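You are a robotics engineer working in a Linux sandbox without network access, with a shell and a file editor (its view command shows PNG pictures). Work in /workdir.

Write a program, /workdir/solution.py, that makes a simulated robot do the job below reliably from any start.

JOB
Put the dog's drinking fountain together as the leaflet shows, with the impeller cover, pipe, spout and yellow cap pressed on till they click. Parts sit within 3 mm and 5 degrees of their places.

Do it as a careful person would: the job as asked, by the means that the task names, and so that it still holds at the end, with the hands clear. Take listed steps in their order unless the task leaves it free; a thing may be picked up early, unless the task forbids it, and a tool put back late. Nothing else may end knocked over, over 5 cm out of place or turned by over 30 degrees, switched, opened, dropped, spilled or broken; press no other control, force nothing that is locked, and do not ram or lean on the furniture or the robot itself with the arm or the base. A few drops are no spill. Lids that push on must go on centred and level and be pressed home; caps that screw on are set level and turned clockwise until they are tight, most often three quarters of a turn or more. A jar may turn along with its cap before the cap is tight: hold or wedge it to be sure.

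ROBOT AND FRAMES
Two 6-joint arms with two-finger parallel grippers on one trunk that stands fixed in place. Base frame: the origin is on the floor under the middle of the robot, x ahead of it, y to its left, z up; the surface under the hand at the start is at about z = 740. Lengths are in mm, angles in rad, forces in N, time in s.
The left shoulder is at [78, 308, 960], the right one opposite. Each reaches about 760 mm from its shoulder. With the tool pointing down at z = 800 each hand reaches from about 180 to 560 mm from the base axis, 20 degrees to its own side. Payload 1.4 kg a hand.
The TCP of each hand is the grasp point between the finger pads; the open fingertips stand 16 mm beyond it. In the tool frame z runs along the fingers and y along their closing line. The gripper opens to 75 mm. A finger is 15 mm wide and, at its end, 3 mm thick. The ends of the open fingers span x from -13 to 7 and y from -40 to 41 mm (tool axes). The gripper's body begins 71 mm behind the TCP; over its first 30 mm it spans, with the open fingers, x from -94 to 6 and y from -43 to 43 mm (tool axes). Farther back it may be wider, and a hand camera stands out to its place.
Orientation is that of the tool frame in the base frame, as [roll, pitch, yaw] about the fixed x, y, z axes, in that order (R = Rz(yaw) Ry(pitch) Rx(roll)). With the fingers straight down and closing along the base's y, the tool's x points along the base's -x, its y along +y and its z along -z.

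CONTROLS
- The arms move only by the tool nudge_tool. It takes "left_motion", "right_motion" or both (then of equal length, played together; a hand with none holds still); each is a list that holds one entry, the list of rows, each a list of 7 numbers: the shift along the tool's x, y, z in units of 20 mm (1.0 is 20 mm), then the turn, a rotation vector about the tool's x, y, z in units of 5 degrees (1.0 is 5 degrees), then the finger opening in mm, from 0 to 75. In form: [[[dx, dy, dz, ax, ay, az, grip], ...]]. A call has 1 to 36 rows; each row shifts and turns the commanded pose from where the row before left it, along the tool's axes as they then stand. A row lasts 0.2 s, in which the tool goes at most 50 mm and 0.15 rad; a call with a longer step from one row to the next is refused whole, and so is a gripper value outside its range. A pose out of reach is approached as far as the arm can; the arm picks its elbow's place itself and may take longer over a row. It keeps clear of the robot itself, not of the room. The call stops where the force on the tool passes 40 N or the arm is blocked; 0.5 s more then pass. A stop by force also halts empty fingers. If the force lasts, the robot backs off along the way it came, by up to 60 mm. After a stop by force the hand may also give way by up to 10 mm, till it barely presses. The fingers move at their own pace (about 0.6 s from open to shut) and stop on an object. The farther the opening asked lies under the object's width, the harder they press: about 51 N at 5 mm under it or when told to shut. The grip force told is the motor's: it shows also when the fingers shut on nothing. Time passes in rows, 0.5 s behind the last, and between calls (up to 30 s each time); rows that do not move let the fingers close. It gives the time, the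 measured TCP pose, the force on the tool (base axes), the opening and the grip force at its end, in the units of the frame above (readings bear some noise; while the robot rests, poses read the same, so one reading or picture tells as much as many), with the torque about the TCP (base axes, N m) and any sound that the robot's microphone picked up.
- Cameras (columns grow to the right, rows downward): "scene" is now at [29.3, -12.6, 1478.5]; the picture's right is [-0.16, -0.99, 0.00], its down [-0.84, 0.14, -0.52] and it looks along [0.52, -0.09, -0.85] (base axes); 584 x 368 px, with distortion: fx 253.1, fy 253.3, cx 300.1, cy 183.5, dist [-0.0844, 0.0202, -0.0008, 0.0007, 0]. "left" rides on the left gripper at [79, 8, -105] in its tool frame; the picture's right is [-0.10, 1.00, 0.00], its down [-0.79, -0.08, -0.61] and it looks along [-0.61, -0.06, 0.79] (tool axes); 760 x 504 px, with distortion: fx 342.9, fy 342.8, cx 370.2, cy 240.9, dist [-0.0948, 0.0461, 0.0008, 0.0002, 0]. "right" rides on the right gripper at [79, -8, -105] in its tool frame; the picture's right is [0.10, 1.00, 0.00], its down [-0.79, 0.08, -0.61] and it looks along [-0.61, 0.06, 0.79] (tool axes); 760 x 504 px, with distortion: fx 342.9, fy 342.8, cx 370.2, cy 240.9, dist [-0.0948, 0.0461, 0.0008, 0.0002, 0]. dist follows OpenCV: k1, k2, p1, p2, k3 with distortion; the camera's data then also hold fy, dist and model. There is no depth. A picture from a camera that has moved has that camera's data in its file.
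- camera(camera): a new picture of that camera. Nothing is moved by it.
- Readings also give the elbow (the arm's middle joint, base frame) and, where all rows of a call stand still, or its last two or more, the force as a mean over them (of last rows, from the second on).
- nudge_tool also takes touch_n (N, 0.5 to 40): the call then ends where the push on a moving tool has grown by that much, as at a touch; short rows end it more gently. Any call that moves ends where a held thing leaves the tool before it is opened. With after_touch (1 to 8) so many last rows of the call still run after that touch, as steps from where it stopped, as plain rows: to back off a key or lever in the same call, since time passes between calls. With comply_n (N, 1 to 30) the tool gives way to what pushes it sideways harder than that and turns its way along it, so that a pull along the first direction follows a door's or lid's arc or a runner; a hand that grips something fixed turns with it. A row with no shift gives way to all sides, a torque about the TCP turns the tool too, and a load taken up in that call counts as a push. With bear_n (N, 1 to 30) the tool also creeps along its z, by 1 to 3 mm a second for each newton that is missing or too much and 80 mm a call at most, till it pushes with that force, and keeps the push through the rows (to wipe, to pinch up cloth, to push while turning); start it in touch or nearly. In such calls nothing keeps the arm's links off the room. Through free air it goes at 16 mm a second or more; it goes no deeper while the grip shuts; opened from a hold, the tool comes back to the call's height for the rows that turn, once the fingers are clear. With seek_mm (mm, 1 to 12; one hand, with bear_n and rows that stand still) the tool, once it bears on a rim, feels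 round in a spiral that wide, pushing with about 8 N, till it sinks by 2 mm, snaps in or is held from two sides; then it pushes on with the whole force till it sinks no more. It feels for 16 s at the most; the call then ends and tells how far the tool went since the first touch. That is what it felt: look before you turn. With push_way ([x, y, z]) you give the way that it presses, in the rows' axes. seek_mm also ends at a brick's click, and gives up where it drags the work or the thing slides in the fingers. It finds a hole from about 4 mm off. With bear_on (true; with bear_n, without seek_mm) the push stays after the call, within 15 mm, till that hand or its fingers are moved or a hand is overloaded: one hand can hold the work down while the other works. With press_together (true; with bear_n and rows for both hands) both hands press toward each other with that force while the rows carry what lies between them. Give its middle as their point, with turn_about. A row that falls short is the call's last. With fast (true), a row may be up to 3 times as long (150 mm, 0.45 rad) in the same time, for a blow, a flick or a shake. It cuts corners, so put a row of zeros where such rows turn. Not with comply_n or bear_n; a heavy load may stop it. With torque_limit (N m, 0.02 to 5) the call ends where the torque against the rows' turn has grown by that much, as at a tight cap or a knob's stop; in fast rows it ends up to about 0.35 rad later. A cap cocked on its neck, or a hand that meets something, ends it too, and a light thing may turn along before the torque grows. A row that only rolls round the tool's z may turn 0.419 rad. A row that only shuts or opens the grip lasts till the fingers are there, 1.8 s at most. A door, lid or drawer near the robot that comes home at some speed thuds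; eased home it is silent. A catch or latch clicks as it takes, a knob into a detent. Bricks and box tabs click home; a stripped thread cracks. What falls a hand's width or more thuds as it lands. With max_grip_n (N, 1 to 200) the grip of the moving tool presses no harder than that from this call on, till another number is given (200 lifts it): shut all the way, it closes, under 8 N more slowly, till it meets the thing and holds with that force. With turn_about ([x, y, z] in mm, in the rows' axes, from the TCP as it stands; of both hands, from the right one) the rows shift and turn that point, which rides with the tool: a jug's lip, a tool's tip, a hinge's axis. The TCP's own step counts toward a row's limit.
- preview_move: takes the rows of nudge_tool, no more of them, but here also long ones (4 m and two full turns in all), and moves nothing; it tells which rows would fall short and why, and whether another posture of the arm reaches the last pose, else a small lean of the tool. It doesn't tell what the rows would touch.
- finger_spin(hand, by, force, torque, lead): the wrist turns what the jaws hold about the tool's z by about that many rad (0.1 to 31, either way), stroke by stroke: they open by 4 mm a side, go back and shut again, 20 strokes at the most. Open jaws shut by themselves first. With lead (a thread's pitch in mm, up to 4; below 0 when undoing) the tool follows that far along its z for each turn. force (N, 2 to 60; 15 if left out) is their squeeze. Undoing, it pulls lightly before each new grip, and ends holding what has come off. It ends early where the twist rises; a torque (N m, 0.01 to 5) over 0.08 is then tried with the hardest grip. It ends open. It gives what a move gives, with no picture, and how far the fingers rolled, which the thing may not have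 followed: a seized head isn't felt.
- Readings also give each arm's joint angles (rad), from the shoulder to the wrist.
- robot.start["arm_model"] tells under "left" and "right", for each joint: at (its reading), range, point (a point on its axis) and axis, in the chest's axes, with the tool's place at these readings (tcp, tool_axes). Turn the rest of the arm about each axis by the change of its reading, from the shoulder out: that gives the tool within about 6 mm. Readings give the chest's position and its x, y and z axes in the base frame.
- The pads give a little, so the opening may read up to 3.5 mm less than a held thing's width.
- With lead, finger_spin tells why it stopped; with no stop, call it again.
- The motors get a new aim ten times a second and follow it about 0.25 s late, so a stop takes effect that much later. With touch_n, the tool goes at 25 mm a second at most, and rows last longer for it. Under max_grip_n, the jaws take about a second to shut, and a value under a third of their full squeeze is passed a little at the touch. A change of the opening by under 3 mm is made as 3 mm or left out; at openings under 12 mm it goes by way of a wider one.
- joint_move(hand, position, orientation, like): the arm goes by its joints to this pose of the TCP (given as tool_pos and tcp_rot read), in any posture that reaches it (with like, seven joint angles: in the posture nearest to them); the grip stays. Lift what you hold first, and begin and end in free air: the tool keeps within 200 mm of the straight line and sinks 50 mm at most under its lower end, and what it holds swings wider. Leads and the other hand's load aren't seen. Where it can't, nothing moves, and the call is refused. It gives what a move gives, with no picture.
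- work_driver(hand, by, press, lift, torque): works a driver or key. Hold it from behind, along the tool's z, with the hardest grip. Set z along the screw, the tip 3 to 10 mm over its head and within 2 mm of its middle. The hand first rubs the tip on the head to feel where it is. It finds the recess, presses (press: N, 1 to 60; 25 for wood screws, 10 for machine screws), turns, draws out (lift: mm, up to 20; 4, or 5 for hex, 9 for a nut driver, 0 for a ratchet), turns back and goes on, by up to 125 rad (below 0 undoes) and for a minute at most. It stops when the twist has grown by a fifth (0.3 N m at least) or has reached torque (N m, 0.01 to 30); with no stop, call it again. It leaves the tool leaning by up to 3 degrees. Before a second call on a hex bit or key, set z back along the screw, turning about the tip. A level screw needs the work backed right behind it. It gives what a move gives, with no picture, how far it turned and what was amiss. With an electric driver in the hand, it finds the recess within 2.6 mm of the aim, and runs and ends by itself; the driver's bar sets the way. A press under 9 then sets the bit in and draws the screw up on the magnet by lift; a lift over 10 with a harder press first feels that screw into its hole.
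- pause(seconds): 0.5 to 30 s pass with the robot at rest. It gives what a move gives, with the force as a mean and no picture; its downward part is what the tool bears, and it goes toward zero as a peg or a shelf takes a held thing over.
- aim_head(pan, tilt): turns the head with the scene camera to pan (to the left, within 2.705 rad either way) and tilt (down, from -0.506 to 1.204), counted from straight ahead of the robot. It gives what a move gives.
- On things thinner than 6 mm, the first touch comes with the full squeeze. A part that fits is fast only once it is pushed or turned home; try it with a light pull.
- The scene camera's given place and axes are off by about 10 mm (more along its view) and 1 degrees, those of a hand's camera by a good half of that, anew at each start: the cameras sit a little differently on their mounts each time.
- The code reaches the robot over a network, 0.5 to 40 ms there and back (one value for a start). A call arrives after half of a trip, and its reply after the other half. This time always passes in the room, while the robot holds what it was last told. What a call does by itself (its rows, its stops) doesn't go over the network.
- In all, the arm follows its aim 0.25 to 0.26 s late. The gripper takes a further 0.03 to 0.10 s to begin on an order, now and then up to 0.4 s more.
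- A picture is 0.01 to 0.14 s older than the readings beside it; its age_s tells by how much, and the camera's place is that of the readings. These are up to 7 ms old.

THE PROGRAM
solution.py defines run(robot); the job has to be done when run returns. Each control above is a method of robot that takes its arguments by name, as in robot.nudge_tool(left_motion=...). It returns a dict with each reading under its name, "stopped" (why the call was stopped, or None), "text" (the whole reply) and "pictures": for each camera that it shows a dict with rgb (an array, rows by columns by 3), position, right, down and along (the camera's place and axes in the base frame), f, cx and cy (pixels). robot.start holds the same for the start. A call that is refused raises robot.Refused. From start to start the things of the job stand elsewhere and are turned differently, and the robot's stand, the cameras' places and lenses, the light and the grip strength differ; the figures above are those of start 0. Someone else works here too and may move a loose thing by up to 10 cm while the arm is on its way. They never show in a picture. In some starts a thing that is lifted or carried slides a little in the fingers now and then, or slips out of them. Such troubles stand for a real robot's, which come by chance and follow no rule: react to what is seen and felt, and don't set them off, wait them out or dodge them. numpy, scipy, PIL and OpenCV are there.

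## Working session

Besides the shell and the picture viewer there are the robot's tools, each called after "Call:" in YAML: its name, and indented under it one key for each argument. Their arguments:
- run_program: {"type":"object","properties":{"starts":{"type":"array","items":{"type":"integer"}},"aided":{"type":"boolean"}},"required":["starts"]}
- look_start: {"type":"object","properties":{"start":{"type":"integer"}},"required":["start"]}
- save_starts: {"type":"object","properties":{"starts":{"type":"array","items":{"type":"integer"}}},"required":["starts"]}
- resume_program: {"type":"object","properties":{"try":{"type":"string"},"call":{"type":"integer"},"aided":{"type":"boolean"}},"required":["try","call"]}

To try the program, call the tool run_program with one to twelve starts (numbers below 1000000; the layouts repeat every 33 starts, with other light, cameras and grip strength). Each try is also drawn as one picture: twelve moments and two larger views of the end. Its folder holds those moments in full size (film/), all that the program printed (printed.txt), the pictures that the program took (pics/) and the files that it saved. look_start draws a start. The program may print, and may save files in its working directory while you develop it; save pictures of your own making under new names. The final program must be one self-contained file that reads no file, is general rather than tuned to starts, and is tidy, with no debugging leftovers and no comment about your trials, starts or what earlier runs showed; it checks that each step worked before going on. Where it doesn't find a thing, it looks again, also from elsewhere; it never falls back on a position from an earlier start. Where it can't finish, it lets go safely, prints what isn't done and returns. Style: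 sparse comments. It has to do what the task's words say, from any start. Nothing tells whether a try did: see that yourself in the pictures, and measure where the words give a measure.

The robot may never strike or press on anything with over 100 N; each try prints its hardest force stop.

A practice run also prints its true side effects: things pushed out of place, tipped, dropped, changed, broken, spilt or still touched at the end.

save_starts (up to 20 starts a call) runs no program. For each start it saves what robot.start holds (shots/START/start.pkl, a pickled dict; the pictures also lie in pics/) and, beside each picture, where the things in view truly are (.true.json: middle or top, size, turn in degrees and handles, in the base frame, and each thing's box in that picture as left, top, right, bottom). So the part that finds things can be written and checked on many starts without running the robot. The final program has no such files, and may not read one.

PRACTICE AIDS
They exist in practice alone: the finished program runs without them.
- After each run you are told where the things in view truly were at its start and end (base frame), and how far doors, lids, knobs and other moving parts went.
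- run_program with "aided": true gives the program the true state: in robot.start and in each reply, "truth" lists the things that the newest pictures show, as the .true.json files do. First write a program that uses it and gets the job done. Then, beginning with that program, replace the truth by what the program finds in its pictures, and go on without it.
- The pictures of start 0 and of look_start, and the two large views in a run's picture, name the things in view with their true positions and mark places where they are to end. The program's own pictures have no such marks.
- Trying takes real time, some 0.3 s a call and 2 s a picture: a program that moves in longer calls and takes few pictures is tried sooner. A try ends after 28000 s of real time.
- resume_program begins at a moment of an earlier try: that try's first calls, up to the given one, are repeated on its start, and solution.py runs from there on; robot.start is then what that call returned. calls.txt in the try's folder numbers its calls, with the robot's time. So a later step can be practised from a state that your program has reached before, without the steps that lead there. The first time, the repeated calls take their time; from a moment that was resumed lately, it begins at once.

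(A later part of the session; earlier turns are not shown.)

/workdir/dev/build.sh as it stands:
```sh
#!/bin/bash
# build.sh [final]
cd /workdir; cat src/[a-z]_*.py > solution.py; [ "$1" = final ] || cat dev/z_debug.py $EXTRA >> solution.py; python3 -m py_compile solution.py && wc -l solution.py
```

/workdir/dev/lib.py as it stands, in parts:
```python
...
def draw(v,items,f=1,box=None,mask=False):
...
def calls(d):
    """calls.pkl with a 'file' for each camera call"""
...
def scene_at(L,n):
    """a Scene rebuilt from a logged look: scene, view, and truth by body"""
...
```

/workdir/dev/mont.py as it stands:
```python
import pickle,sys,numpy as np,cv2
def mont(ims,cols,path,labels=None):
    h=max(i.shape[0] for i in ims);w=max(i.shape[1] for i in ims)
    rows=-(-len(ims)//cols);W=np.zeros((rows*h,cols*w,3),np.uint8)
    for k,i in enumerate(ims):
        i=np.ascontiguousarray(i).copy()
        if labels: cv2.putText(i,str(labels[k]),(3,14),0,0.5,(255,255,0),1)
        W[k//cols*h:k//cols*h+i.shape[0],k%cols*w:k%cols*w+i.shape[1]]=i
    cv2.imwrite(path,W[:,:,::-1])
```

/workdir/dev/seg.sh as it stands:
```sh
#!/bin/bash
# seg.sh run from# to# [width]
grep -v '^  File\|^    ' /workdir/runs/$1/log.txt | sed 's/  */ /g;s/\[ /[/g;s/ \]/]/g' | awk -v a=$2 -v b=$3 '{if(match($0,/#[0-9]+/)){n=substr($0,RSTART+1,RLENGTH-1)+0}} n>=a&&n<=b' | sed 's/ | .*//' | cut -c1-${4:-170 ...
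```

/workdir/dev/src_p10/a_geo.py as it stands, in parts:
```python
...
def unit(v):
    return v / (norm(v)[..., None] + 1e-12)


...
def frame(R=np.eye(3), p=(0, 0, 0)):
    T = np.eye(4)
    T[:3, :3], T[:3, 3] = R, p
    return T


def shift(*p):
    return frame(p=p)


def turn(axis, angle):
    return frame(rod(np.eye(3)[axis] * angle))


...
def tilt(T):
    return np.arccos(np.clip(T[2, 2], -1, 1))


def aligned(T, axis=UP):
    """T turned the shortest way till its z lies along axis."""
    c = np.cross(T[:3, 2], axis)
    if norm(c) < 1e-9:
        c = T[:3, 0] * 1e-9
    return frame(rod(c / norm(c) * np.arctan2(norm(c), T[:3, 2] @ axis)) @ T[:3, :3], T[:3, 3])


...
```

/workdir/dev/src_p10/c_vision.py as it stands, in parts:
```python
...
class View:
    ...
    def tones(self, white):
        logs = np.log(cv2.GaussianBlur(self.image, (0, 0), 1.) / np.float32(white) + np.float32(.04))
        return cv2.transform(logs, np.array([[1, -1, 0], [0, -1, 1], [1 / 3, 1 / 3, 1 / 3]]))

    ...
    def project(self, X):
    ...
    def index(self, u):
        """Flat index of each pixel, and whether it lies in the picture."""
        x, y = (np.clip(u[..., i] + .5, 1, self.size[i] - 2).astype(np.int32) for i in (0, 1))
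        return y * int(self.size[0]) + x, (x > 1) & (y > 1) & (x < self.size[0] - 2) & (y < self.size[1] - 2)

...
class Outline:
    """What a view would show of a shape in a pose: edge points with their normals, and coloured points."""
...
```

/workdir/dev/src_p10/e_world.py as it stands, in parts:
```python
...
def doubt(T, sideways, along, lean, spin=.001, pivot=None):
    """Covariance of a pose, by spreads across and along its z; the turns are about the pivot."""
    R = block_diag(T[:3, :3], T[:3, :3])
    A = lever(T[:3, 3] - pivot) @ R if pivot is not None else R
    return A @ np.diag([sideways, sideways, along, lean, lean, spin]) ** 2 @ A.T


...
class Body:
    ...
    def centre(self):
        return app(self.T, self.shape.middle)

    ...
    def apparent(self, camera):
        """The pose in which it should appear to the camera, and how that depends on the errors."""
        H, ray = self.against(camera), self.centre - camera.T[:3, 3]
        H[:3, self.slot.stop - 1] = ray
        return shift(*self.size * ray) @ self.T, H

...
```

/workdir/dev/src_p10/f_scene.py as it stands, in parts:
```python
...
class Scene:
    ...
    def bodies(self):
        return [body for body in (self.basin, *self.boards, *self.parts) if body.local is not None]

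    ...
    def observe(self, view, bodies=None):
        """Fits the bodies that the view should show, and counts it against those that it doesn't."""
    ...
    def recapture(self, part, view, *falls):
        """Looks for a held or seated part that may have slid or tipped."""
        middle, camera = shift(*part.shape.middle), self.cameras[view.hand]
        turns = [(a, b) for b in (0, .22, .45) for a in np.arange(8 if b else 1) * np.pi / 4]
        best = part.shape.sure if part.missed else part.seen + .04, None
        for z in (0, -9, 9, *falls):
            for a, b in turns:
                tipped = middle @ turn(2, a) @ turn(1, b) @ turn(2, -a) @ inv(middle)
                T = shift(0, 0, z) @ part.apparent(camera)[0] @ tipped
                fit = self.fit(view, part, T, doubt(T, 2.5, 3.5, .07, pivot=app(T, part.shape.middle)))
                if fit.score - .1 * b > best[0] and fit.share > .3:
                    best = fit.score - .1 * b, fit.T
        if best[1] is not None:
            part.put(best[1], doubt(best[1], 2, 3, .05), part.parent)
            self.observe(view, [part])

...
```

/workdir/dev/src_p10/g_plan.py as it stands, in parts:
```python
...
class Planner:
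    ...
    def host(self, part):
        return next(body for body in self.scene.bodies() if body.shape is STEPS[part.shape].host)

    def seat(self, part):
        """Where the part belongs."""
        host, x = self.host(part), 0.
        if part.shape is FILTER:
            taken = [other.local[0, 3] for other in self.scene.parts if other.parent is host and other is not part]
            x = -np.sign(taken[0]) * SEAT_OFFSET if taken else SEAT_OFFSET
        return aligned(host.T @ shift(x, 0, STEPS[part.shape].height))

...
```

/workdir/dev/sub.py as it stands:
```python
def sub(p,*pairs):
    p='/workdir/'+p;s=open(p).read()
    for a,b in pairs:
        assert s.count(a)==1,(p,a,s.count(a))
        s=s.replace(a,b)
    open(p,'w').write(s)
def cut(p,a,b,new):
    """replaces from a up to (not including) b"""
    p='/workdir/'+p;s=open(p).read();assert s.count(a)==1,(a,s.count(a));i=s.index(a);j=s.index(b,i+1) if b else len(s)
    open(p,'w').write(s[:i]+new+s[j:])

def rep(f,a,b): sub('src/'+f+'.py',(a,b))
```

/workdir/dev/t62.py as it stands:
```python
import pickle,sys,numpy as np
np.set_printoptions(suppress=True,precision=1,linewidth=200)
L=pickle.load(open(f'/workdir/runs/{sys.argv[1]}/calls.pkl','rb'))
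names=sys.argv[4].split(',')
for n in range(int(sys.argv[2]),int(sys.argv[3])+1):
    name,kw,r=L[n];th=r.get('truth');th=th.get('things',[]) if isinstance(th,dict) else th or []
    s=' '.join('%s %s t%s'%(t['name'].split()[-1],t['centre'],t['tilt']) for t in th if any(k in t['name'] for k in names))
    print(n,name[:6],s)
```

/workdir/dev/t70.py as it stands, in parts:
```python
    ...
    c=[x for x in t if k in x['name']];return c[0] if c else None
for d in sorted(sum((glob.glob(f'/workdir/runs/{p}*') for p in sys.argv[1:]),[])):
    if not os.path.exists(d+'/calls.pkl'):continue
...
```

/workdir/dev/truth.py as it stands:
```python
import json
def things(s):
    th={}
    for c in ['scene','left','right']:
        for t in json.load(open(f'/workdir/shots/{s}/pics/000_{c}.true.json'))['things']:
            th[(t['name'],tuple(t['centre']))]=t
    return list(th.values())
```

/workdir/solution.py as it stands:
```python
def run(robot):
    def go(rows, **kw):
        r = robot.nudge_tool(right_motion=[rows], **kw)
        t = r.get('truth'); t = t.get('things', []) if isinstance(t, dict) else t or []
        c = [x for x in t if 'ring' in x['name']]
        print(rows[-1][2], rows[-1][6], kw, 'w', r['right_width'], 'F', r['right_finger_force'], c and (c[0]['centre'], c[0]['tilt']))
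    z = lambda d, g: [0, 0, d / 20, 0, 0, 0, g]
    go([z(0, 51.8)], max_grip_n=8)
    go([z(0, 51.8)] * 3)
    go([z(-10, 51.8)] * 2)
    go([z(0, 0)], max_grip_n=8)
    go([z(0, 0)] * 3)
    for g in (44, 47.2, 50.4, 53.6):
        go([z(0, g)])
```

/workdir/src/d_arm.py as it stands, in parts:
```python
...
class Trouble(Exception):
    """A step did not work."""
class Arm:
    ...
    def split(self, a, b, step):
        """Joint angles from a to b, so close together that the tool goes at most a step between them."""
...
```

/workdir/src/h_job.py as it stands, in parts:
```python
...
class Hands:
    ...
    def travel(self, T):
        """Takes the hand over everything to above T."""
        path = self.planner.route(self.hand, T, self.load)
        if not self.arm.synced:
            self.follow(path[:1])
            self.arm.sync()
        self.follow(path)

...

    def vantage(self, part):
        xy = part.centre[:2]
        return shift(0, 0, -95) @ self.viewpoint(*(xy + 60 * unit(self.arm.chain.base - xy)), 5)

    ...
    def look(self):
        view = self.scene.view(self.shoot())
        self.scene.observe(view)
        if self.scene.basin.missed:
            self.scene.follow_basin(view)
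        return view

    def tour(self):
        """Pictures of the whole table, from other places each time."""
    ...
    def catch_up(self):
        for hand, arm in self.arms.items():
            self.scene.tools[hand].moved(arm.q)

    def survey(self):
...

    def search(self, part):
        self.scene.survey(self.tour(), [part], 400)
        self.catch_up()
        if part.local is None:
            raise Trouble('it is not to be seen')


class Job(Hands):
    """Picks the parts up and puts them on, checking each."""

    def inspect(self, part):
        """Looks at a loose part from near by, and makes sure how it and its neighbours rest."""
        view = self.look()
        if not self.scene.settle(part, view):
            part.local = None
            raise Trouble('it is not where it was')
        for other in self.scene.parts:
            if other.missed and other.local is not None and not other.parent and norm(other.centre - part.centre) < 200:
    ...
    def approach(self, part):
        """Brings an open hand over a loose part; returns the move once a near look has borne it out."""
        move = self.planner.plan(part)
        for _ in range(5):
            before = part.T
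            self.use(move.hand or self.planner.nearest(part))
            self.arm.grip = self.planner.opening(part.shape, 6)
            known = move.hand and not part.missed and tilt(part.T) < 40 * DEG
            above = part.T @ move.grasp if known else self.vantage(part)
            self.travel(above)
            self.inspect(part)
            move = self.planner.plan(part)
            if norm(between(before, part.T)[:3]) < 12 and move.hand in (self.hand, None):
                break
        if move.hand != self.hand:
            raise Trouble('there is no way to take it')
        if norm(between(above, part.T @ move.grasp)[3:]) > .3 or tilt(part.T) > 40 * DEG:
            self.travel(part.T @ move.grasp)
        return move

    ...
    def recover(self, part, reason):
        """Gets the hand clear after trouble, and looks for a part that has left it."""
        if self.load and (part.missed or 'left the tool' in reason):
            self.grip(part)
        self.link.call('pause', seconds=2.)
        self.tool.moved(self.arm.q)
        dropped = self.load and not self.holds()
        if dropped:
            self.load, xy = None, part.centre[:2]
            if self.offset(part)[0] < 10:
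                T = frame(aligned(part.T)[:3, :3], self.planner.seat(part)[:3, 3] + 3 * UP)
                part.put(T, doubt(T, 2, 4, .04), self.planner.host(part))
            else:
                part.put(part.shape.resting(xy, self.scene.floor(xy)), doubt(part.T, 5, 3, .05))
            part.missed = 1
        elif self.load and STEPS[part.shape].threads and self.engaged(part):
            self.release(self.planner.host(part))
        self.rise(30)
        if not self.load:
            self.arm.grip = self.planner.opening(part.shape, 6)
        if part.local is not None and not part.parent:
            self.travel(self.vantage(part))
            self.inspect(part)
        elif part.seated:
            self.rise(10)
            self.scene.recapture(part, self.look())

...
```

Call:
resume_program:
  try: "031_start222"
  call: 115
  aided: true

```text
start 222: the program ran to its end; ended at 157 s after 9 calls; force stops 0; side effects: fountain foam is still touched; picture: runs/032_start222/film.png
truly, at the start (base frame, mm): fountain basin middle [408.0, -91.0, 786.0], turned -84.0 degrees; pump motor middle [279.0, 113.0, 760.0], turned 100.0 degrees; pump impeller middle [339.0, 127.0, 763.0], turned 0.0 degrees; foam ring middle [297.0, -333.0, 761.0], turned -173.0 degrees; filter plate middle [494.0, 331.0, 761.0], turned 141.0 degrees; carbon filter middle [310.0, 294.0, 758.0], turned -89.0 degrees; carbon filter middle [293.0, 218.0, 758.0], turned -107.0 degrees; drinking dish middle [501.0, -440.0, 762.0], turned 17.0 degrees; impeller cover middle [404.0, 72.0, 764.0], turned 60.0 degrees; riser pipe middle [514.0, 97.0, 788.0], turned -89.0 degrees; dome spout middle [434.0, -283.0, 763.0], turned 120.0 degrees; spout cap middle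 [312.0, -429.0, 757.0], turned 158.0 degrees; drying board middle [412.0, 205.0, 744.0], turned -89.0 degrees; drying board middle [399.0, -423.0, 744.0], turned -74.0 degrees
truly, at the end (base frame, mm): fountain basin middle [408.0, -91.0, 786.0], turned -84.0 degrees; pump motor middle [408.0, -91.0, 762.0], turned 58.0 degrees; pump impeller middle [409.0, -91.0, 772.0], turned -33.0 degrees; foam ring middle [295.0, -333.0, 761.0], turned -174.0 degrees; filter plate middle [494.0, 331.0, 761.0], turned 141.0 degrees; carbon filter middle [310.0, 294.0, 758.0], turned -89.0 degrees; carbon filter middle [293.0, 218.0, 758.0], turned -107.0 degrees; drinking dish middle [501.0, -440.0, 762.0], turned 17.0 degrees; impeller cover middle [408.0, -91.0, 788.0], turned 56.0 degrees; riser pipe middle [514.0, 97.0, 788.0], turned -89.0 degrees; dome spout middle [434.0, -283.0, 763.0], turned 120.0 degrees; spout cap middle [312.0, -429.0, 757.0], turned 158.0 degrees; drying board middle [399.0, -423.0, 744.0], turned -74.0 degrees; drying board middle [412.0, 205.0, 744.0], turned -89.0 degrees
0.0 51.8 {'max_grip_n': 8} w 46.2 F 19.6 ([296.0, -333.0, 761.0], 0)
0.0 51.8 {} w 51.9 F 0.0 ([296.0, -333.0, 761.0], 0)
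-0.5 51.8 {} w 51.9 F 1.8 ([295.0, -333.0, 777.0], 0)
0.0 0 {'max_grip_n': 8} w 44.1 F 4.6 ([295.0, -333.0, 766.0], 1)
0.0 0 {} w 40.9 F 5.5 ([295.0, -333.0, 766.0], 1)
0.0 44 {} w 44.5 F 4.2 ([295.0, -333.0, 761.0], 0)
0.0 47.2 {} w 46.8 F 0.0 ([295.0, -333.0, 761.0], 0)
0.0 50.4 {} w 50.4 F 1.2 ([295.0, -333.0, 761.0], 0)
0.0 53.6 {} w 53.3 F 0.1 ([295.0, -333.0, 761.0], 0)
```

```bash
cd /workdir && bash dev/seg.sh 031_start205 288 312 190; echo ------; bash dev/seg.sh 031_start222 280 300 190; echo -----; bash dev/seg.sh 031_start231 158 176 190
```

```text
 push [-0. -0. -12.] #288 t304 F[-3.2 3.1 9.5] w39.9 off[-1.9 -0.1 -2.3] tilt0.4
 relax #289 t305 F[5.6 -5.8 1.6] w39.9 off[-1.4 -0.9 1.1] tilt0.3
 look #290 t305 w39.9 filter [401.2 -32.9 820.1] t0.4 s0.76 true[-0.2 0.9 -1.1] t0 seat[-0.7 -0.1 1.1] relerr[0.7 -1.2 -1.]
 release #290 t305
 look #293 t308 w50.0 filter [401.4 -32.6 820.3] t0.4 s0.77 true[-0.4 0.6 -1.3] t0 seat[-0.5 0.1 1.3] relerr[0.6 -1.4 -1.2]
 OK #293 t308 filter [401.4 -32.6 820.3] t0.4 s0.77 true[-0.4 0.6 -1.3] t0 [-0.5 0.1 1.3] 78/98 TRUE r1 z0 t0
== dish #293 t308
 plan right cost 0.2 lean 0 seat
 look #296 t315 w47.0 dish [508.4 -424.5 762.8] t6.2 s0.73 true[-2.4 3.5 -1.8] t6
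 settle dish [508.4 -424.5 762.8] t6.2 s0.73 true[-2.4 3.5 -1.8] t6
 plan right cost 0.2 lean 7 seat
 STOPS #299 t318 [-0.1 -0.5 1.4 8.2 -0.3 0.] [-153.6 137.8]
 TROUBLE the arm was held up #300 t319
 look #304 t324 w47.0 dish [505.4 -424.3 762.4] t5.6 s0.66 true[0.6 3.3 -1.4] t6
 settle dish [505.4 -424.3 762.4] t5.6 s0.66 true[0.6 3.3 -1.4] t6
 plan right cost 0.2 lean 7 seat
 look #306 t326 w47.0 dish [506.1 -424.2 762.1] t6.2 s0.71 true[-0.1 3.2 -1.1] t6
 settle dish [506.1 -424.2 762.1] t6.2 s0.71 true[-0.1 3.2 -1.1] t6
 plan right cost 0.2 lean 7 seat
 look #308 t328 w47.0 dish [506.1 -424. 761.6] t6.4 s0.60 true[-0.1 3. -0.6] t6
 look #310 t329 w47.0 dish [506.4 -423.9 761.5] t6.4 s0.62 true[-0.4 2.9 -0.5] t6
 took #311 t331 w35.3
------
 look #282 t308 w50.3 filter [406.6 -144.5 820.2] t0.1 s0.58 true[0.4 1.5 -0.2] t0 seat[0.2 -0.3 1.3] relerr[-0.3 -0.8 0.]
 OK #282 t308 filter [406.6 -144.5 820.2] t0.1 s0.58 true[0.4 1.5 -0.2] t0 [0.2 -0.3 1.3] 64/86 TRUE r0 z1 t0
== dish #282 t308
 plan right cost 0.2 lean 0 seat
 look #284 t311 w47.2 dish [499. -437.9 760.9] t1.6 s0.72 true[2. -2.1 1.1] t0
 settle dish [499. -437.9 760.9] t1.6 s0.72 true[2. -2.1 1.1] t0
 plan right cost 0.2 lean 0 seat
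 look #286 t313 w47.2 dish [499.2 -438.3 761.1] t1.2 s0.59 true[1.8 -1.7 0.9] t0
 look #288 t314 w47.2 dish [499.3 -438.3 761.] t1.1 s0.56 true[1.7 -1.7 1.] t0
 took #289 t315 w35.1
 look #291 t316 w35.1 dish [497.2 -437.4 775.3] t1.5 s0.66 true[1.8 -0.6 -0.3] t1
 #292 {'stopped': 'stopped in row 4 (right hand): the held thing left the tool; the commanded pose is now the measured one'}
 TROUBLE stopped in row 4 (right hand): the held thing left the tool; the commanded pose is now the measured one #292 t318
 look #299 t326 w47.5 dish [491.2 -437.8 760.3] t5.2 s0.64 true[0.8 1.8 1.7] t0
 settle dish [491.2 -437.8 760.3] t5.2 s0.64 true[0.8 1.8 1.7] t0
 plan right cost 0.2 lean 7 seat
-----
 look #159 t189 w16.2 pipe [509.1 -130.6 857.1] t0.2 s0.73 true[-0.1 -0.4 -0.1] t1 seat[1.4 0.4 27.5] relerr[-0.3 -0.4 -0.5]
 look #161 t190 w16.2 pipe [507.6 -130.3 849.1] t0.3 s0.76 true[-0.6 0.3 -0.1] t1 seat[-0.5 0.7 19.6] relerr[-0.7 0.4 -0.6]
 look #163 t191 w16.2 pipe [508.3 -130.8 847.] t0.3 s0.76 true[-0.3 -0.2 0.] t1 seat[0.6 0.1 17.5] relerr[-0.4 -0.1 -0.5]
 slid #164 t193 F[-2. 1.4 4.6] w16.2 off[1.4 -0.5 1.4] tilt0.7 miss [1.2 0.1 2.9]
 push [-0. -0. -7.] #165 t194 F[-6.1 5.2 7.8] w16.2 off[-0.1 0.9 -0.8] tilt0.2
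 push [-0. -0. -12.] #166 t196 F[-6. 4.6 12.2] w16.2 off[-1.5 0.7 -2.1] tilt0.1
 #167 {'stopped': 'stopped in row 5 (left hand): the arm was blocked; the commanded pose is now the measured one', 'heard': 'snap'}
 TROUBLE stopped in row 5 (left hand): the arm was blocked; the commanded pose is now the measured one #167 t198
 look #168 t198 w16.2 pipe [508. -130.9 829.9] t0.8 s0.70 true[-0. -0.1 0.1] t1 seat[-0.5 0.2 0.2] relerr[-0. 0.9 -0.2]
 release #168 t198
 look #171 t200 w26.3 pipe [507.8 -131.3 830.1] t0.3 s0.71 true[0.2 -0.7 -0.1] t0 seat[-0.3 -0. 0.4] relerr[0.2 0.2 -0.4]
 OK #171 t200 pipe [507.8 -131.3 830.1] t0.3 s0.71 true[0.2 -0.7 -0.1] t0 [-0.3 -0. 0.4] 76/75 TRUE r1 z0 t0
== filter plate #171 t200
 plan left cost 1.3 lean 42 seat
 look #175 t205 w42.2 plate [579.8 255.3 761.2] t0.2 s0.70 true[-0.8 -0.3 -0.2] t0
 settle plate [579.8 255.3 761.2] t0.2 s0.70 true[-0.8 -0.3 -0.2] t0
 plan left cost 1.3 lean 49 seat
```

```bash
cd /workdir && bash dev/seg.sh 031_start229 180 232 200; python3 dev/t62.py 031_start229 186 215 plate | awk 'NR%2==0'
```

```text
 look #180 t230 w16.1 pipe [466.1 -41.5 830.8] t2.7 s0.48 true[0.9 2.5 -0.8] t1 seat[1.3 -0.9 1.1] relerr[-0.6 0.2 -1.]
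 release #180 t230
 look #183 t233 w26.0 pipe [466.5 -39.9 831.7] t3.0 s0.61 true[1.5 0.9 -1.7] t0 seat[1.3 -0.5 2.1] relerr[0.3 -0.8 -2.]
 OK #183 t233 pipe [466.5 -39.9 831.7] t3.0 s0.61 true[1.5 0.9 -1.7] t0 [1.3 -0.5 2.1] 62/89 TRUE r0 z0 t0
== filter plate #183 t233
 plan left cost 0.6 lean 28 seat
 look #185 t236 w42.2 plate [485.5 353.2 760.5] t0.2 s0.69 true[1.5 -0.2 0.5] t0
 settle plate [485.5 353.2 760.5] t0.2 s0.69 true[1.5 -0.2 0.5] t0
 plan left cost 0.6 lean 28 seat
 look #187 t238 w42.2 plate [485.5 353.2 760.4] t0.2 s0.63 true[1.5 -0.2 0.6] t0
 look #189 t239 w42.2 plate [485.5 353.2 760.4] t0.2 s0.63 true[1.5 -0.2 0.6] t0
 took #190 t240 w29.1
 #191 {'stopped': 'stopped in row 3 (left hand): the held thing left the tool; the commanded pose is now the measured one'}
 TROUBLE stopped in row 3 (left hand): the held thing left the tool; the commanded pose is now the measured one #191 t243
 look #198 t250 w41.6 plate [480.8 352.6 761.] t0.4 s0.50 true[1.2 0.4 0.] t0
 settle plate [480.8 352.6 761.] t0.4 s0.50 true[1.2 0.4 0.] t0
 plan left cost 0.6 lean 35 seat
 look #200 t253 w41.6 plate [480.6 352.5 760.8] t0.5 s0.48 true[1.4 0.5 0.2] t0
 settle plate [480.6 352.5 760.8] t0.5 s0.48 true[1.4 0.5 0.2] t0
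 plan left cost 0.7 lean 35 seat
 look #202 t255 w41.6 plate [480.5 352.7 760.7] t0.5 s0.35 true[1.5 0.3 0.3] t0
 look #204 t256 w41.6 plate [480.7 352.7 760.8] t0.4 s0.37 true[1.3 0.3 0.2] t0
 look #206 t257 w41.6 plate [480.6 352.7 760.8] t0.4 s0.38 true[1.4 0.3 0.2] t0
 took #207 t258 w29.1
 look #209 t259 w29.1 plate [475.8 352. 779.4] t1.2 s0.37 true[1.2 1. -0.4] t1
 #210 {'stopped': 'stopped in row 4 (left hand): the held thing left the tool; the commanded pose is now the measured one'}
 TROUBLE stopped in row 4 (left hand): the held thing left the tool; the commanded pose is now the measured one #210 t261
 look #217 t270 w42.2 plate [481.1 353.7 760.8] t0.4 s0.50 true[1.9 0.3 0.2] t0
 settle plate [481.1 353.7 760.8] t0.4 s0.50 true[1.9 0.3 0.2] t0
 plan left cost 0.8 lean 21 seat
 look #219 t272 w42.2 plate [481.3 353.5 760.5] t0.4 s0.52 true[1.7 0.5 0.5] t0
 settle plate [481.3 353.5 760.5] t0.4 s0.52 true[1.7 0.5 0.5] t0
 plan left cost 0.8 lean 21 seat
 look #221 t274 w42.2 plate [481. 353.5 760.6] t0.3 s0.40 true[2. 0.5 0.4] t0
 look #223 t275 w42.2 plate [480.9 353.5 760.5] t0.3 s0.37 true[2.1 0.5 0.5] t0
 look #225 t276 w42.2 plate [480.7 353.6 760.6] t0.3 s0.39 true[2.3 0.4 0.4] t0
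 took #226 t277 w29.1
 look #228 t278 w29.1 plate [478. 354.5 778.5] t0.8 s0.35 true[2. -0.5 -0.5] t1
 look #230 t282 w29.1 plate [465.9 -40.3 906.3] t0.6 s0.34 true[-0.9 -0.7 -0.3] t1 seat[-1.2 -0.1 88.3] relerr[-1.9 -1.8 -0.3]
 look #232 t283 w29.1 plate [463.8 -40.8 890.1] t1.0 s0.34 true[0.2 1.8 -1.1] t1 seat[-3.4 -0.5 72.] relerr[-0.8 0.7 -1.]
187 camera plate [487.0, 353.0, 761.0] t0
189 camera plate [487.0, 353.0, 761.0] t0
191 nudge_ plate [482.0, 353.0, 761.0] t0
193 pause plate [482.0, 353.0, 761.0] t0
195 nudge_ plate [482.0, 353.0, 761.0] t0
197 nudge_ plate [482.0, 353.0, 761.0] t0
199 nudge_ plate [482.0, 353.0, 761.0] t0
201 nudge_ plate [482.0, 353.0, 761.0] t0
203 nudge_ plate [482.0, 353.0, 761.0] t0
205 nudge_ plate [482.0, 353.0, 761.0] t0
207 nudge_ plate [482.0, 353.0, 761.0] t0
209 camera plate [477.0, 353.0, 779.0] t1
211 nudge_ plate [483.0, 354.0, 761.0] t0
213 nudge_ plate [483.0, 354.0, 761.0] t0
215 joint_ plate [483.0, 354.0, 761.0] t0
```

```bash
cd /workdir && ls dev | tr '\n' ' '; grep -l DEVLOG dev/*; sed -n 60,80p dev/lib.py; cat dev/replay.py 2>/dev/null | head -60
```

```text
__pycache__ ba.py ba2.py base.py build.sh e1.py e2.py e3.py e4.py e5.py e6.py head.py kin.py layouts.py layouts2.py lg.sh lib.py mk.sh mkx.py mock.py mont.py p1.py p10.py p11.py p11b.py p2.py p3.py p4.py p5.py p6.py p7.py p8.py p9.py pics.py replay.py ring.sh seg.sh shapes0.py shapes1.py sm.py src_p10 src_p7 src_p9 sub.py t1.py t10.py t11.py t12.py t13.py t14.py t2.py t20.py t21.py t22.py t23.py t24.py t25.py t26.py t27.py t3.py t30.py t31.py t32.py t33.py t34.py t35.py t36.py t37.py t38.py t39.py t4.py t40.py t41.py t42.py t43.py t44.py t45.py t46.py t47.py t48.py t49.py t5.py t50.py t6.py t60.py t61.py t62.py t63.py t64.py t65.py t66.py t67.py t68.py t69.py t7.py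 t70.py t71.py t8.py t9.py truth.py unused.py vis.py x1.py z_debug.py dev/mock.py
dev/replay.py
dev/z_debug.py
    for name,T,size,how,missed in st['bodies']:
        b=B0(SH[name],T);b.how=how;b.missed=missed;b.size=size;b.A=shift(*size*(app(T,b.shape.middle)-v.T[:3,3]))@T;bs.append(b)
    back=inv(st['tool'])
    def front(X):
        X=app(back,X);return (X[:,0]>7)|(abs(X[:,1])<st['width']/2-1.5)
    return v,bs,front
def refit(v,bs,front,b,sd=1):
    return Fit(v,b.shape,b.A,doubt(b.T,sd,sd,.015),[o for o in bs if o is not b and o.shape is not BOARD],front if b.how=='held' else None)
def scene_at(L,n):
    """a Scene rebuilt from a logged look: scene, view, and truth by body"""
    v,bs,front=looked(L,n);st=L[n][2]['_state'];sc=Scene.__new__(Scene);sc.tracker=Tracker();h=v.hand=st['hand'];v.width=st['width']
    ch=Chain(L[0][2],h);t=Tool(sc.tracker,ch,ch.ik(st['tool'])[0]);sc.tracker.P*=1e-4;sc.tools={h:t};c=Body(sc.tracker);c.put(v.T,np.eye(6)*1e-8,t);sc.cameras={h:c}
    sc.boards=[];sc.parts=[];sc.leaflet=None;sc.white={h:st['white']};th=L[n][2].get('truth') or [];th=th.get('things',[]) if isinstance(th,dict) else th;tr={}
    for b in bs:
        B=Body(sc.tracker,b.shape);B.put(b.T,doubt(b.T,.7,.7,.01),t if b.how=='held' else sc.basin if b.how=='seated' else None);B.size=b.size;B.missed=b.missed;B.how=b.how
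        if b.shape is BASIN:sc.basin=B
        else:(sc.boards if b.shape is BOARD else sc.parts).append(B)
        c=[x for x in th if NAMES.get(x['name']) is b.shape]
        if c:tr[B]=min(c,key=lambda x:norm(B.centre-x['centre']))
    return sc,v,tr
# replay.py run [src]: runs the run's own solution.py (or the current one) on the logged replies
import sys,os;sys.path.insert(0,'/workdir/dev')
import lib;from lib import *
d='runs/'+sys.argv[1];L=calls(d);os.environ['DEVLOG']='/workdir/out/replay.txt'
ns={};exec(compile(open('/workdir/solution.py' if 'src' in sys.argv else d+'/solution.py').read(),'solution.py','exec'),ns)
def load(r):
    r=dict(r);r['pictures']={k:dict(p,rgb=cv2.imread(p['file'])[:,:,::-1].copy()) for k,p in r['pictures'].items()};return r
class R:
    class Refused(Exception):pass
    def __init__(s):s.start=load(L[0][2]);s.k=0
    def __getattr__(s,name):
        def f(**kw):
            s.k+=1
            if s.k>=len(L) or L[s.k][0]!=name: raise SystemExit('diverged at %d'%s.k)
            return load(L[s.k][2])
        return f
try: ns['run'](R())
except SystemExit as e: print(e)
if 'save' in sys.argv:
    for a,b in zip(L,ns['_LOG']):
        if '_state' in b[2]:a[2]['_state']=b[2]['_state']
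    pickle.dump(L,open(d+'/calls.pkl','wb'))grep: dev/__pycache__: Is a directory
grep: dev/src_p10: Is a directory
grep: dev/src_p7: Is a directory
grep: dev/src_p9: Is a directory
```

```bash
cd /workdir && cat > dev/p12.py <<'E'
from sub import *
rep('f_scene','''        """Looks for a held or seated part that may have slid or tipped."""
        middle, camera = shift(*part.shape.middle), self.cameras[view.hand]
        turns = [(a, b) for b in (0, .22, .45) for a in np.arange(8 if b else 1) * np.pi / 4]
''','''        """Looks for a held or seated part that may have slid or tipped; a ring may hang on what it should go over."""
        middle, camera = shift(*part.shape.middle), self.cameras[view.hand]
        leans = [(0, 0), (.22, 0), (.45, 0)] + [(.42, 5), (.63, 11)] * (part.seated and part.shape is RING)
        turns = [(a, b, aside) for b, aside in leans for a in np.arange(8 if b else 1) * np.pi / 4]
''')
rep('f_scene','''            for a, b in turns:
                tipped = middle @ turn(2, a) @ turn(1, b) @ turn(2, -a) @ inv(middle)
''','''            for a, b, aside in turns:
                tipped = middle @ turn(2, a) @ shift(aside, 0, 0) @ turn(1, b) @ turn(2, -a) @ inv(middle)
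''')
rep('h_job','''    def search(self, part):
        self.scene.survey(self.tour(), [part], 400)
        self.catch_up()
        if part.local is None:
            raise Trouble('it is not to be seen')
''','''    def search(self, part):
        """Looks for a lost part all over the table, and then on its seat, where it may hang askew."""
        self.scene.survey(self.tour(), [part], 400)
        self.catch_up()
        if part.local is None and part.carried:
            T = self.planner.seat(part)
            self.use(HANDS[self.tours % 2])
            self.travel(self.vantage(T[:2, 3]))
            view = self.look()
            part.put(T, doubt(T, 2, 4, .04), self.planner.host(part))
            part.missed = 1
            self.scene.recapture(part, view, 18)
            if part.missed:
                part.parent = part.local = None
        if part.local is None:
            raise Trouble('it is not to be seen')
''')
rep('h_job','''    def vantage(self, part):
        xy = part.centre[:2]
''','''    def vantage(self, xy):
''')
rep('h_job','else self.vantage(part)','else self.vantage(part.centre[:2])')
rep('h_job','self.travel(self.vantage(part))','self.travel(self.vantage(part.centre[:2]))')
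E
cd dev && python3 p12.py && cd .. && bash dev/build.sh && cat > dev/t72.py <<'E'
from lib import *
from multiprocessing import Pool
cv2.setNumThreads(1)
def one(d):
    if not os.path.exists(d+'/calls.pkl'):return ''
    L=calls(d);out=[];was=None
    for n,(name,kw,r) in enumerate(L):
        if '_state' not in r:continue
        ring=[b for b in r['_state']['bodies'] if b[0]=='foam ring']
        if not ring:continue
        if was=='held' and ring[0][3]=='seated':
            sc,v,tr=scene_at(L,n);p=[b for b in sc.parts if b.shape is RING][0];cov=[b for b in sc.parts if b.shape is COVER][0]
            T=shift(0,0,3)@aligned(cov.T@shift(0,0,-.5));p.put(T,doubt(T,1.5,3,.03),sc.basin);sc.observe(v,[p]);t0=time.time()
            sc.recapture(p,v,-3);t=tr[p]
            if t['tilt']>3 or tilt(p.T)>3*DEG or p.missed:out.append(f"{d[-12:]} {n} true t{t['tilt']} found t{tilt(p.T)/DEG:.0f} s{p.seen:.2f} miss{p.missed} err {(t['centre']-p.centre).round(1)} {time.time()-t0:.1f}s")
        was=ring[0][3]
    return '\n'.join(out)
ds=sorted(sum((glob.glob(f'/workdir/runs/{p}*') for p in sys.argv[1:]),[]))
with Pool(os.cpu_count()) as P:
    for o in P.imap(one,ds):
        if o:print(o)
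E
nproc; OMP_NUM_THREADS=1 python3 dev/t72.py 023 024 025 030 031
```

```text
2057 solution.py
2
023_start157 129 true t28 found t28 s0.89 miss0 err [-0.1  0.6 -1.3] 2.4s
023_start160 151 true t34 found t35 s0.55 miss0 err [ 1.  -0.2 -0.3] 2.4s
023_start164 142 true t14 found t13 s0.91 miss0 err [ 0.9 -0.3 -0. ] 2.3s
023_start173 131 true t36 found t35 s0.73 miss0 err [ 1.7 -0.3  0.5] 2.2s
023_start188 134 true t37 found t38 s0.77 miss0 err [ 0.8 -0.4 -0.5] 2.3s
023_start188 161 true t0 found t9 s0.00 miss0 err [  0.4  -1.8 -19.8] 0.7s
024_start188 131 true t36 found t36 s0.88 miss0 err [ 0.7  0.9 -0.2] 2.2s
030_start213 135 true t21 found t23 s0.76 miss0 err [-0.2  0.5 -0.6] 2.4s
031_start212 133 true t38 found t0 s0.00 miss1 err [9.5 5.8 7.5] 2.6s
031_start222 132 true t35 found t35 s0.81 miss0 err [ 1.3  2.2 -0.2] 2.3s
```

```bash
cd /workdir && cat > dev/t73.py <<'E'
from lib import *
L=calls('031_start212');ims=[]
for n in (133,135):
    sc,v,tr=scene_at(L,n);p=[b for b in sc.parts if b.shape is RING][0];t=tr[p];p.parent=None
    d=unit(np.array([11,5.,0]));R=rod(np.cross(UP,d)*38*DEG);T=frame(R,np.array(t['centre'])+[1,-1,0]-R@RING.middle)
    f=sc.fit(v,p,T,doubt(T,2.5,3.5,.07,pivot=app(T,RING.middle)));print(n,f.score,f.share,f.count,getattr(f,'support',0),getattr(f,'colour',0))
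    o=Outline(v,RING,f.T,[b for b in sc.bodies() if b is not p and b.shape is not BOARD])
    c=v.project(np.array([t['centre']]))[0].astype(int);box=(c[0]-130,c[1]-110,c[0]+130,c[1]+110)
    ims+= [draw(v,[],2,box),draw(v,[o],2,box,True)]
mont(ims,2,'/workdir/out/a.png',['133','','135',''])
E
OMP_NUM_THREADS=1 python3 dev/t73.py
```

```text
133 0.4607539322614204 0.8601036269430051 166 0.508233333913275 0.8442992011619462
135 0.5920383934854936 1.0 158 0.5942522745081711 0.9937908496732026
```

View /workdir/out/a.png

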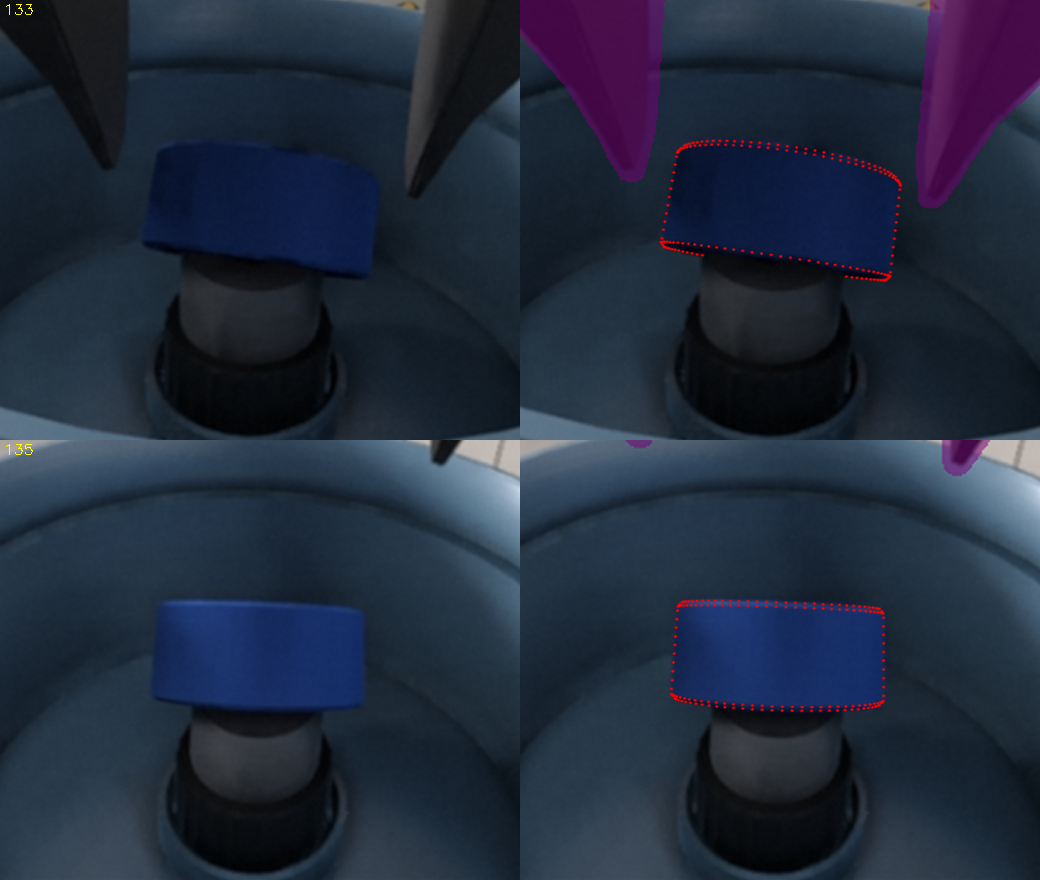

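```bash
cd /workdir && cat > dev/p12b.py <<'E'
from sub import *
rep('f_scene','''        leans = [(0, 0), (.22, 0), (.45, 0)] + [(.42, 5), (.63, 11)] * (part.seated and part.shape is RING)
''','''        may_hang = part.seated and part.shape is RING
        leans = [(0, 0), (.22, 0), (.45, 0)] + [(.42, 5), (.63, 11)] * may_hang
''')
rep('f_scene','best = part.shape.sure if part.missed else','best = part.shape.sure - .18 * may_hang if part.missed else')
E
cd dev && python3 p12b.py && cd .. && bash dev/build.sh && OMP_NUM_THREADS=1 python3 dev/t72.py 031; bash dev/seg.sh 031_start226 250 300 170 | grep -v "plan"; head -12 runs/031_start229/log.txt | cut -c1-900
```

```text
2058 solution.py
031_start212 133 true t38 found t37 s0.46 miss0 err [-0.2  1.  -0.9] 2.5s
031_start222 132 true t35 found t35 s0.81 miss0 err [ 1.3  2.2 -0.2] 2.4s
 look #250 t282 w53.4 filter [267.2 311.7 759.4] t1.5 s0.71 true[1.8 -0.7 -1.4] t0
 settle filter [267.2 311.7 759.4] t1.5 s0.71 true[1.8 -0.7 -1.4] t0
 look #252 t285 w53.4 filter [267.3 311.5 759.6] t1.4 s0.39 true[1.7 -0.5 -1.6] t0
 look #254 t286 w53.4 filter [267.2 311.5 759.6] t1.2 s0.37 true[1.8 -0.5 -1.6] t0
 look #256 t287 w53.4 filter [267.2 311.5 759.5] t1.2 s0.37 MISS1 true[1.8 -0.5 -1.5] t0
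 TROUBLE it has moved #256 t287
 look #260 t294 w53.4 filter [267.2 311.5 759.4] t1.3 s0.37 MISS1 true[1.8 -0.5 -1.4] t0
 find filter [267.2 311.5 759.4] t1.3 s0.37 MISS1 true[1.8 -0.5 -1.4] t0
 settle filter [267.2 311.5 759.4] t1.3 s0.37 MISS1 true[1.8 -0.5 -1.4] t0
 TROUBLE it is not where it was #260 t294
 tour #260 t294
 find carbon filter none
 TROUBLE it is not to be seen #277 t313
 tour #279 t325
 find filter [267.9 312.7 757.4] t1.5 s0.64 true[1.1 -1.7 0.6] t0
 look #299 t348 w53.4 filter [269.4 312. 758.7] t1.2 s0.66 true[-0.4 -1. -0.7] t0
 settle filter [269.4 312. 758.7] t1.2 s0.66 true[-0.4 -1. -0.7] t0
 tour #0 t0
 tour #21 t22
survey #39 t71 cpu 115 basin [467.1 -39.8 786. ] t0.1 s0.55 true[ 0.9  1.8 -0. ] t0; motor [464.5 201.3 762.6] t2.1 s0.55 true[0.5 0.7 0.4] t0; impeller [416.8 185.5 763.7] t1.5 s0.60 true[ 1.2  0.5 -0.7] t0; cover [504.  128.6 759.6] t20.9 s0.56 true[1.  1.4 0.4] t21; ring [ 420.1 -223.1  761.8] t0.2 s0.78 true[ 0.9  1.1 -0.8] t0; pipe [554.1 172.6 786.5] t0.6 s0.52 true[0.9 0.4 1.5] t0; plate [485.8 352.9 760.3] t0.2 s0.63 true[1.2 0.1 0.7] t0; filter [338.2 224.8 758. ] t1.8 s0.63 true[ 0.8  0.2 -0. ] t0; filter [328.9 322.4 758. ] t2.3 s0.58 true[ 1.1  0.6 -0. ] t0; dish [ 489.5 -444.2  761.3] t4.8 s0.54 true[ 1.5  1.2 -1.3] t5; spout [ 300.  -215.7  761.8] t16.5 s0.64 true[ 1.   1.7 -0.8] t17; cap [ 330.5 -307.2  757.7] t0.8 s0.57 true[ 0.5  1.2 -0.7] t0 [array([ 0.6,  0.4,  0.3, -2. ,  2.1, -0.9]), array([ 0.1,  0.1, -0.1, -2.6, -0.6, -1.5])]
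== motor #39 t71
 plan left cost 0.8 lean 14 seat
  look #41 t103 w53.2 motor [464.5 201.3 762.7] t2.1 s0.50 true[0.5 0.7 0.3] t0 | bas56 boa78 mot50 imp58 cov58 pip69 pla70
 settle motor [464.5 201.3 762.7] t2.1 s0.50 true[0.5 0.7 0.3] t0
 plan left cost 0.8 lean 14 seat
  look #43 t105 w53.2 motor [464.3 201.3 762.7] t2.1 s0.51 true[0.7 0.7 0.3] t0 | bas53 boa74 mot51 imp63 cov58 pip82 pla67
  look #45 t106 w53.2 motor [464.3 201.3 762.7] t2.0 s0.48 true[0.7 0.7 0.3] t0 | bas54 boa69 mot48 imp63 pip77 pla66
 took #46 t108 w41.0
  look #48 t109 w41.0 motor [460.9 200.5 782.2] t2.1 s0.51 true[ 1.1  0.5 -0.2] t1 | bas53 boa70 mot51 imp64 cov60 pip79 pla66
```

```bash
cd /workdir && cat > dev/t74.py <<'E'
from lib import *
# t74.py run name n,n,..: zoom on a body with its fit
L=calls(sys.argv[1]);ims=[];lab=[]
for n in map(int,sys.argv[3].split(',')):
    sc,v,tr=scene_at(L,n);ps=[b for b in sc.parts if sys.argv[2] in b.shape.name];p=sorted(ps,key=lambda b:b.how=='seated')[0]
    f=sc.fit(v,p,p.apparent(sc.cameras[v.hand])[0],doubt(p.T,1.5,1.5,.03));print(n,'%.2f share %.2f sup %.2f col %.2f'%(f.score,f.share,getattr(f,'support',0),getattr(f,'colour',0)))
    o=Outline(v,p.shape,f.T,[b for b in sc.bodies() if b is not p and b.shape is not BOARD])
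    tn=v.tones(sc.white[v.hand]).reshape(-1,3)[v.index(o.u)[0]]
    for ch in set(o.channel[~o.edge]):print('   ',list(COLOURS)[ch-WAYS],np.median(tn[o.channel==ch],0),COLOURS[list(COLOURS)[ch-WAYS]])
    c=v.project(np.array([p.centre]))[0].astype(int);box=(c[0]-110,c[1]-90,c[0]+110,c[1]+90)
    ims+=[draw(v,[],1.3,box),draw(v,[o],1.3,box,True)];lab+=[str(n),'']
mont(ims,4,'/workdir/out/a.png',lab)
E
OMP_NUM_THREADS=1 python3 dev/t74.py 031_start226 carbon 250,252,256,260
```

```text
250 0.00 share 0.00 sup 0.00 col 0.00
252 0.39 share 1.00 sup 0.46 col 0.74
    green [-0.38 -0.52 -1.43] ((-0.36, -0.62, -1.2), (0.2, 0.2, 0.55))
256 0.24 share 1.00 sup 0.28 col 0.75
    green [-0.31 -0.47 -1.44] ((-0.36, -0.62, -1.2), (0.2, 0.2, 0.55))
260 0.00 share 0.08 sup 0.00 col 0.00
    green [-0.02 -0.56 -1.09] ((-0.36, -0.62, -1.2), (0.2, 0.2, 0.55))
```

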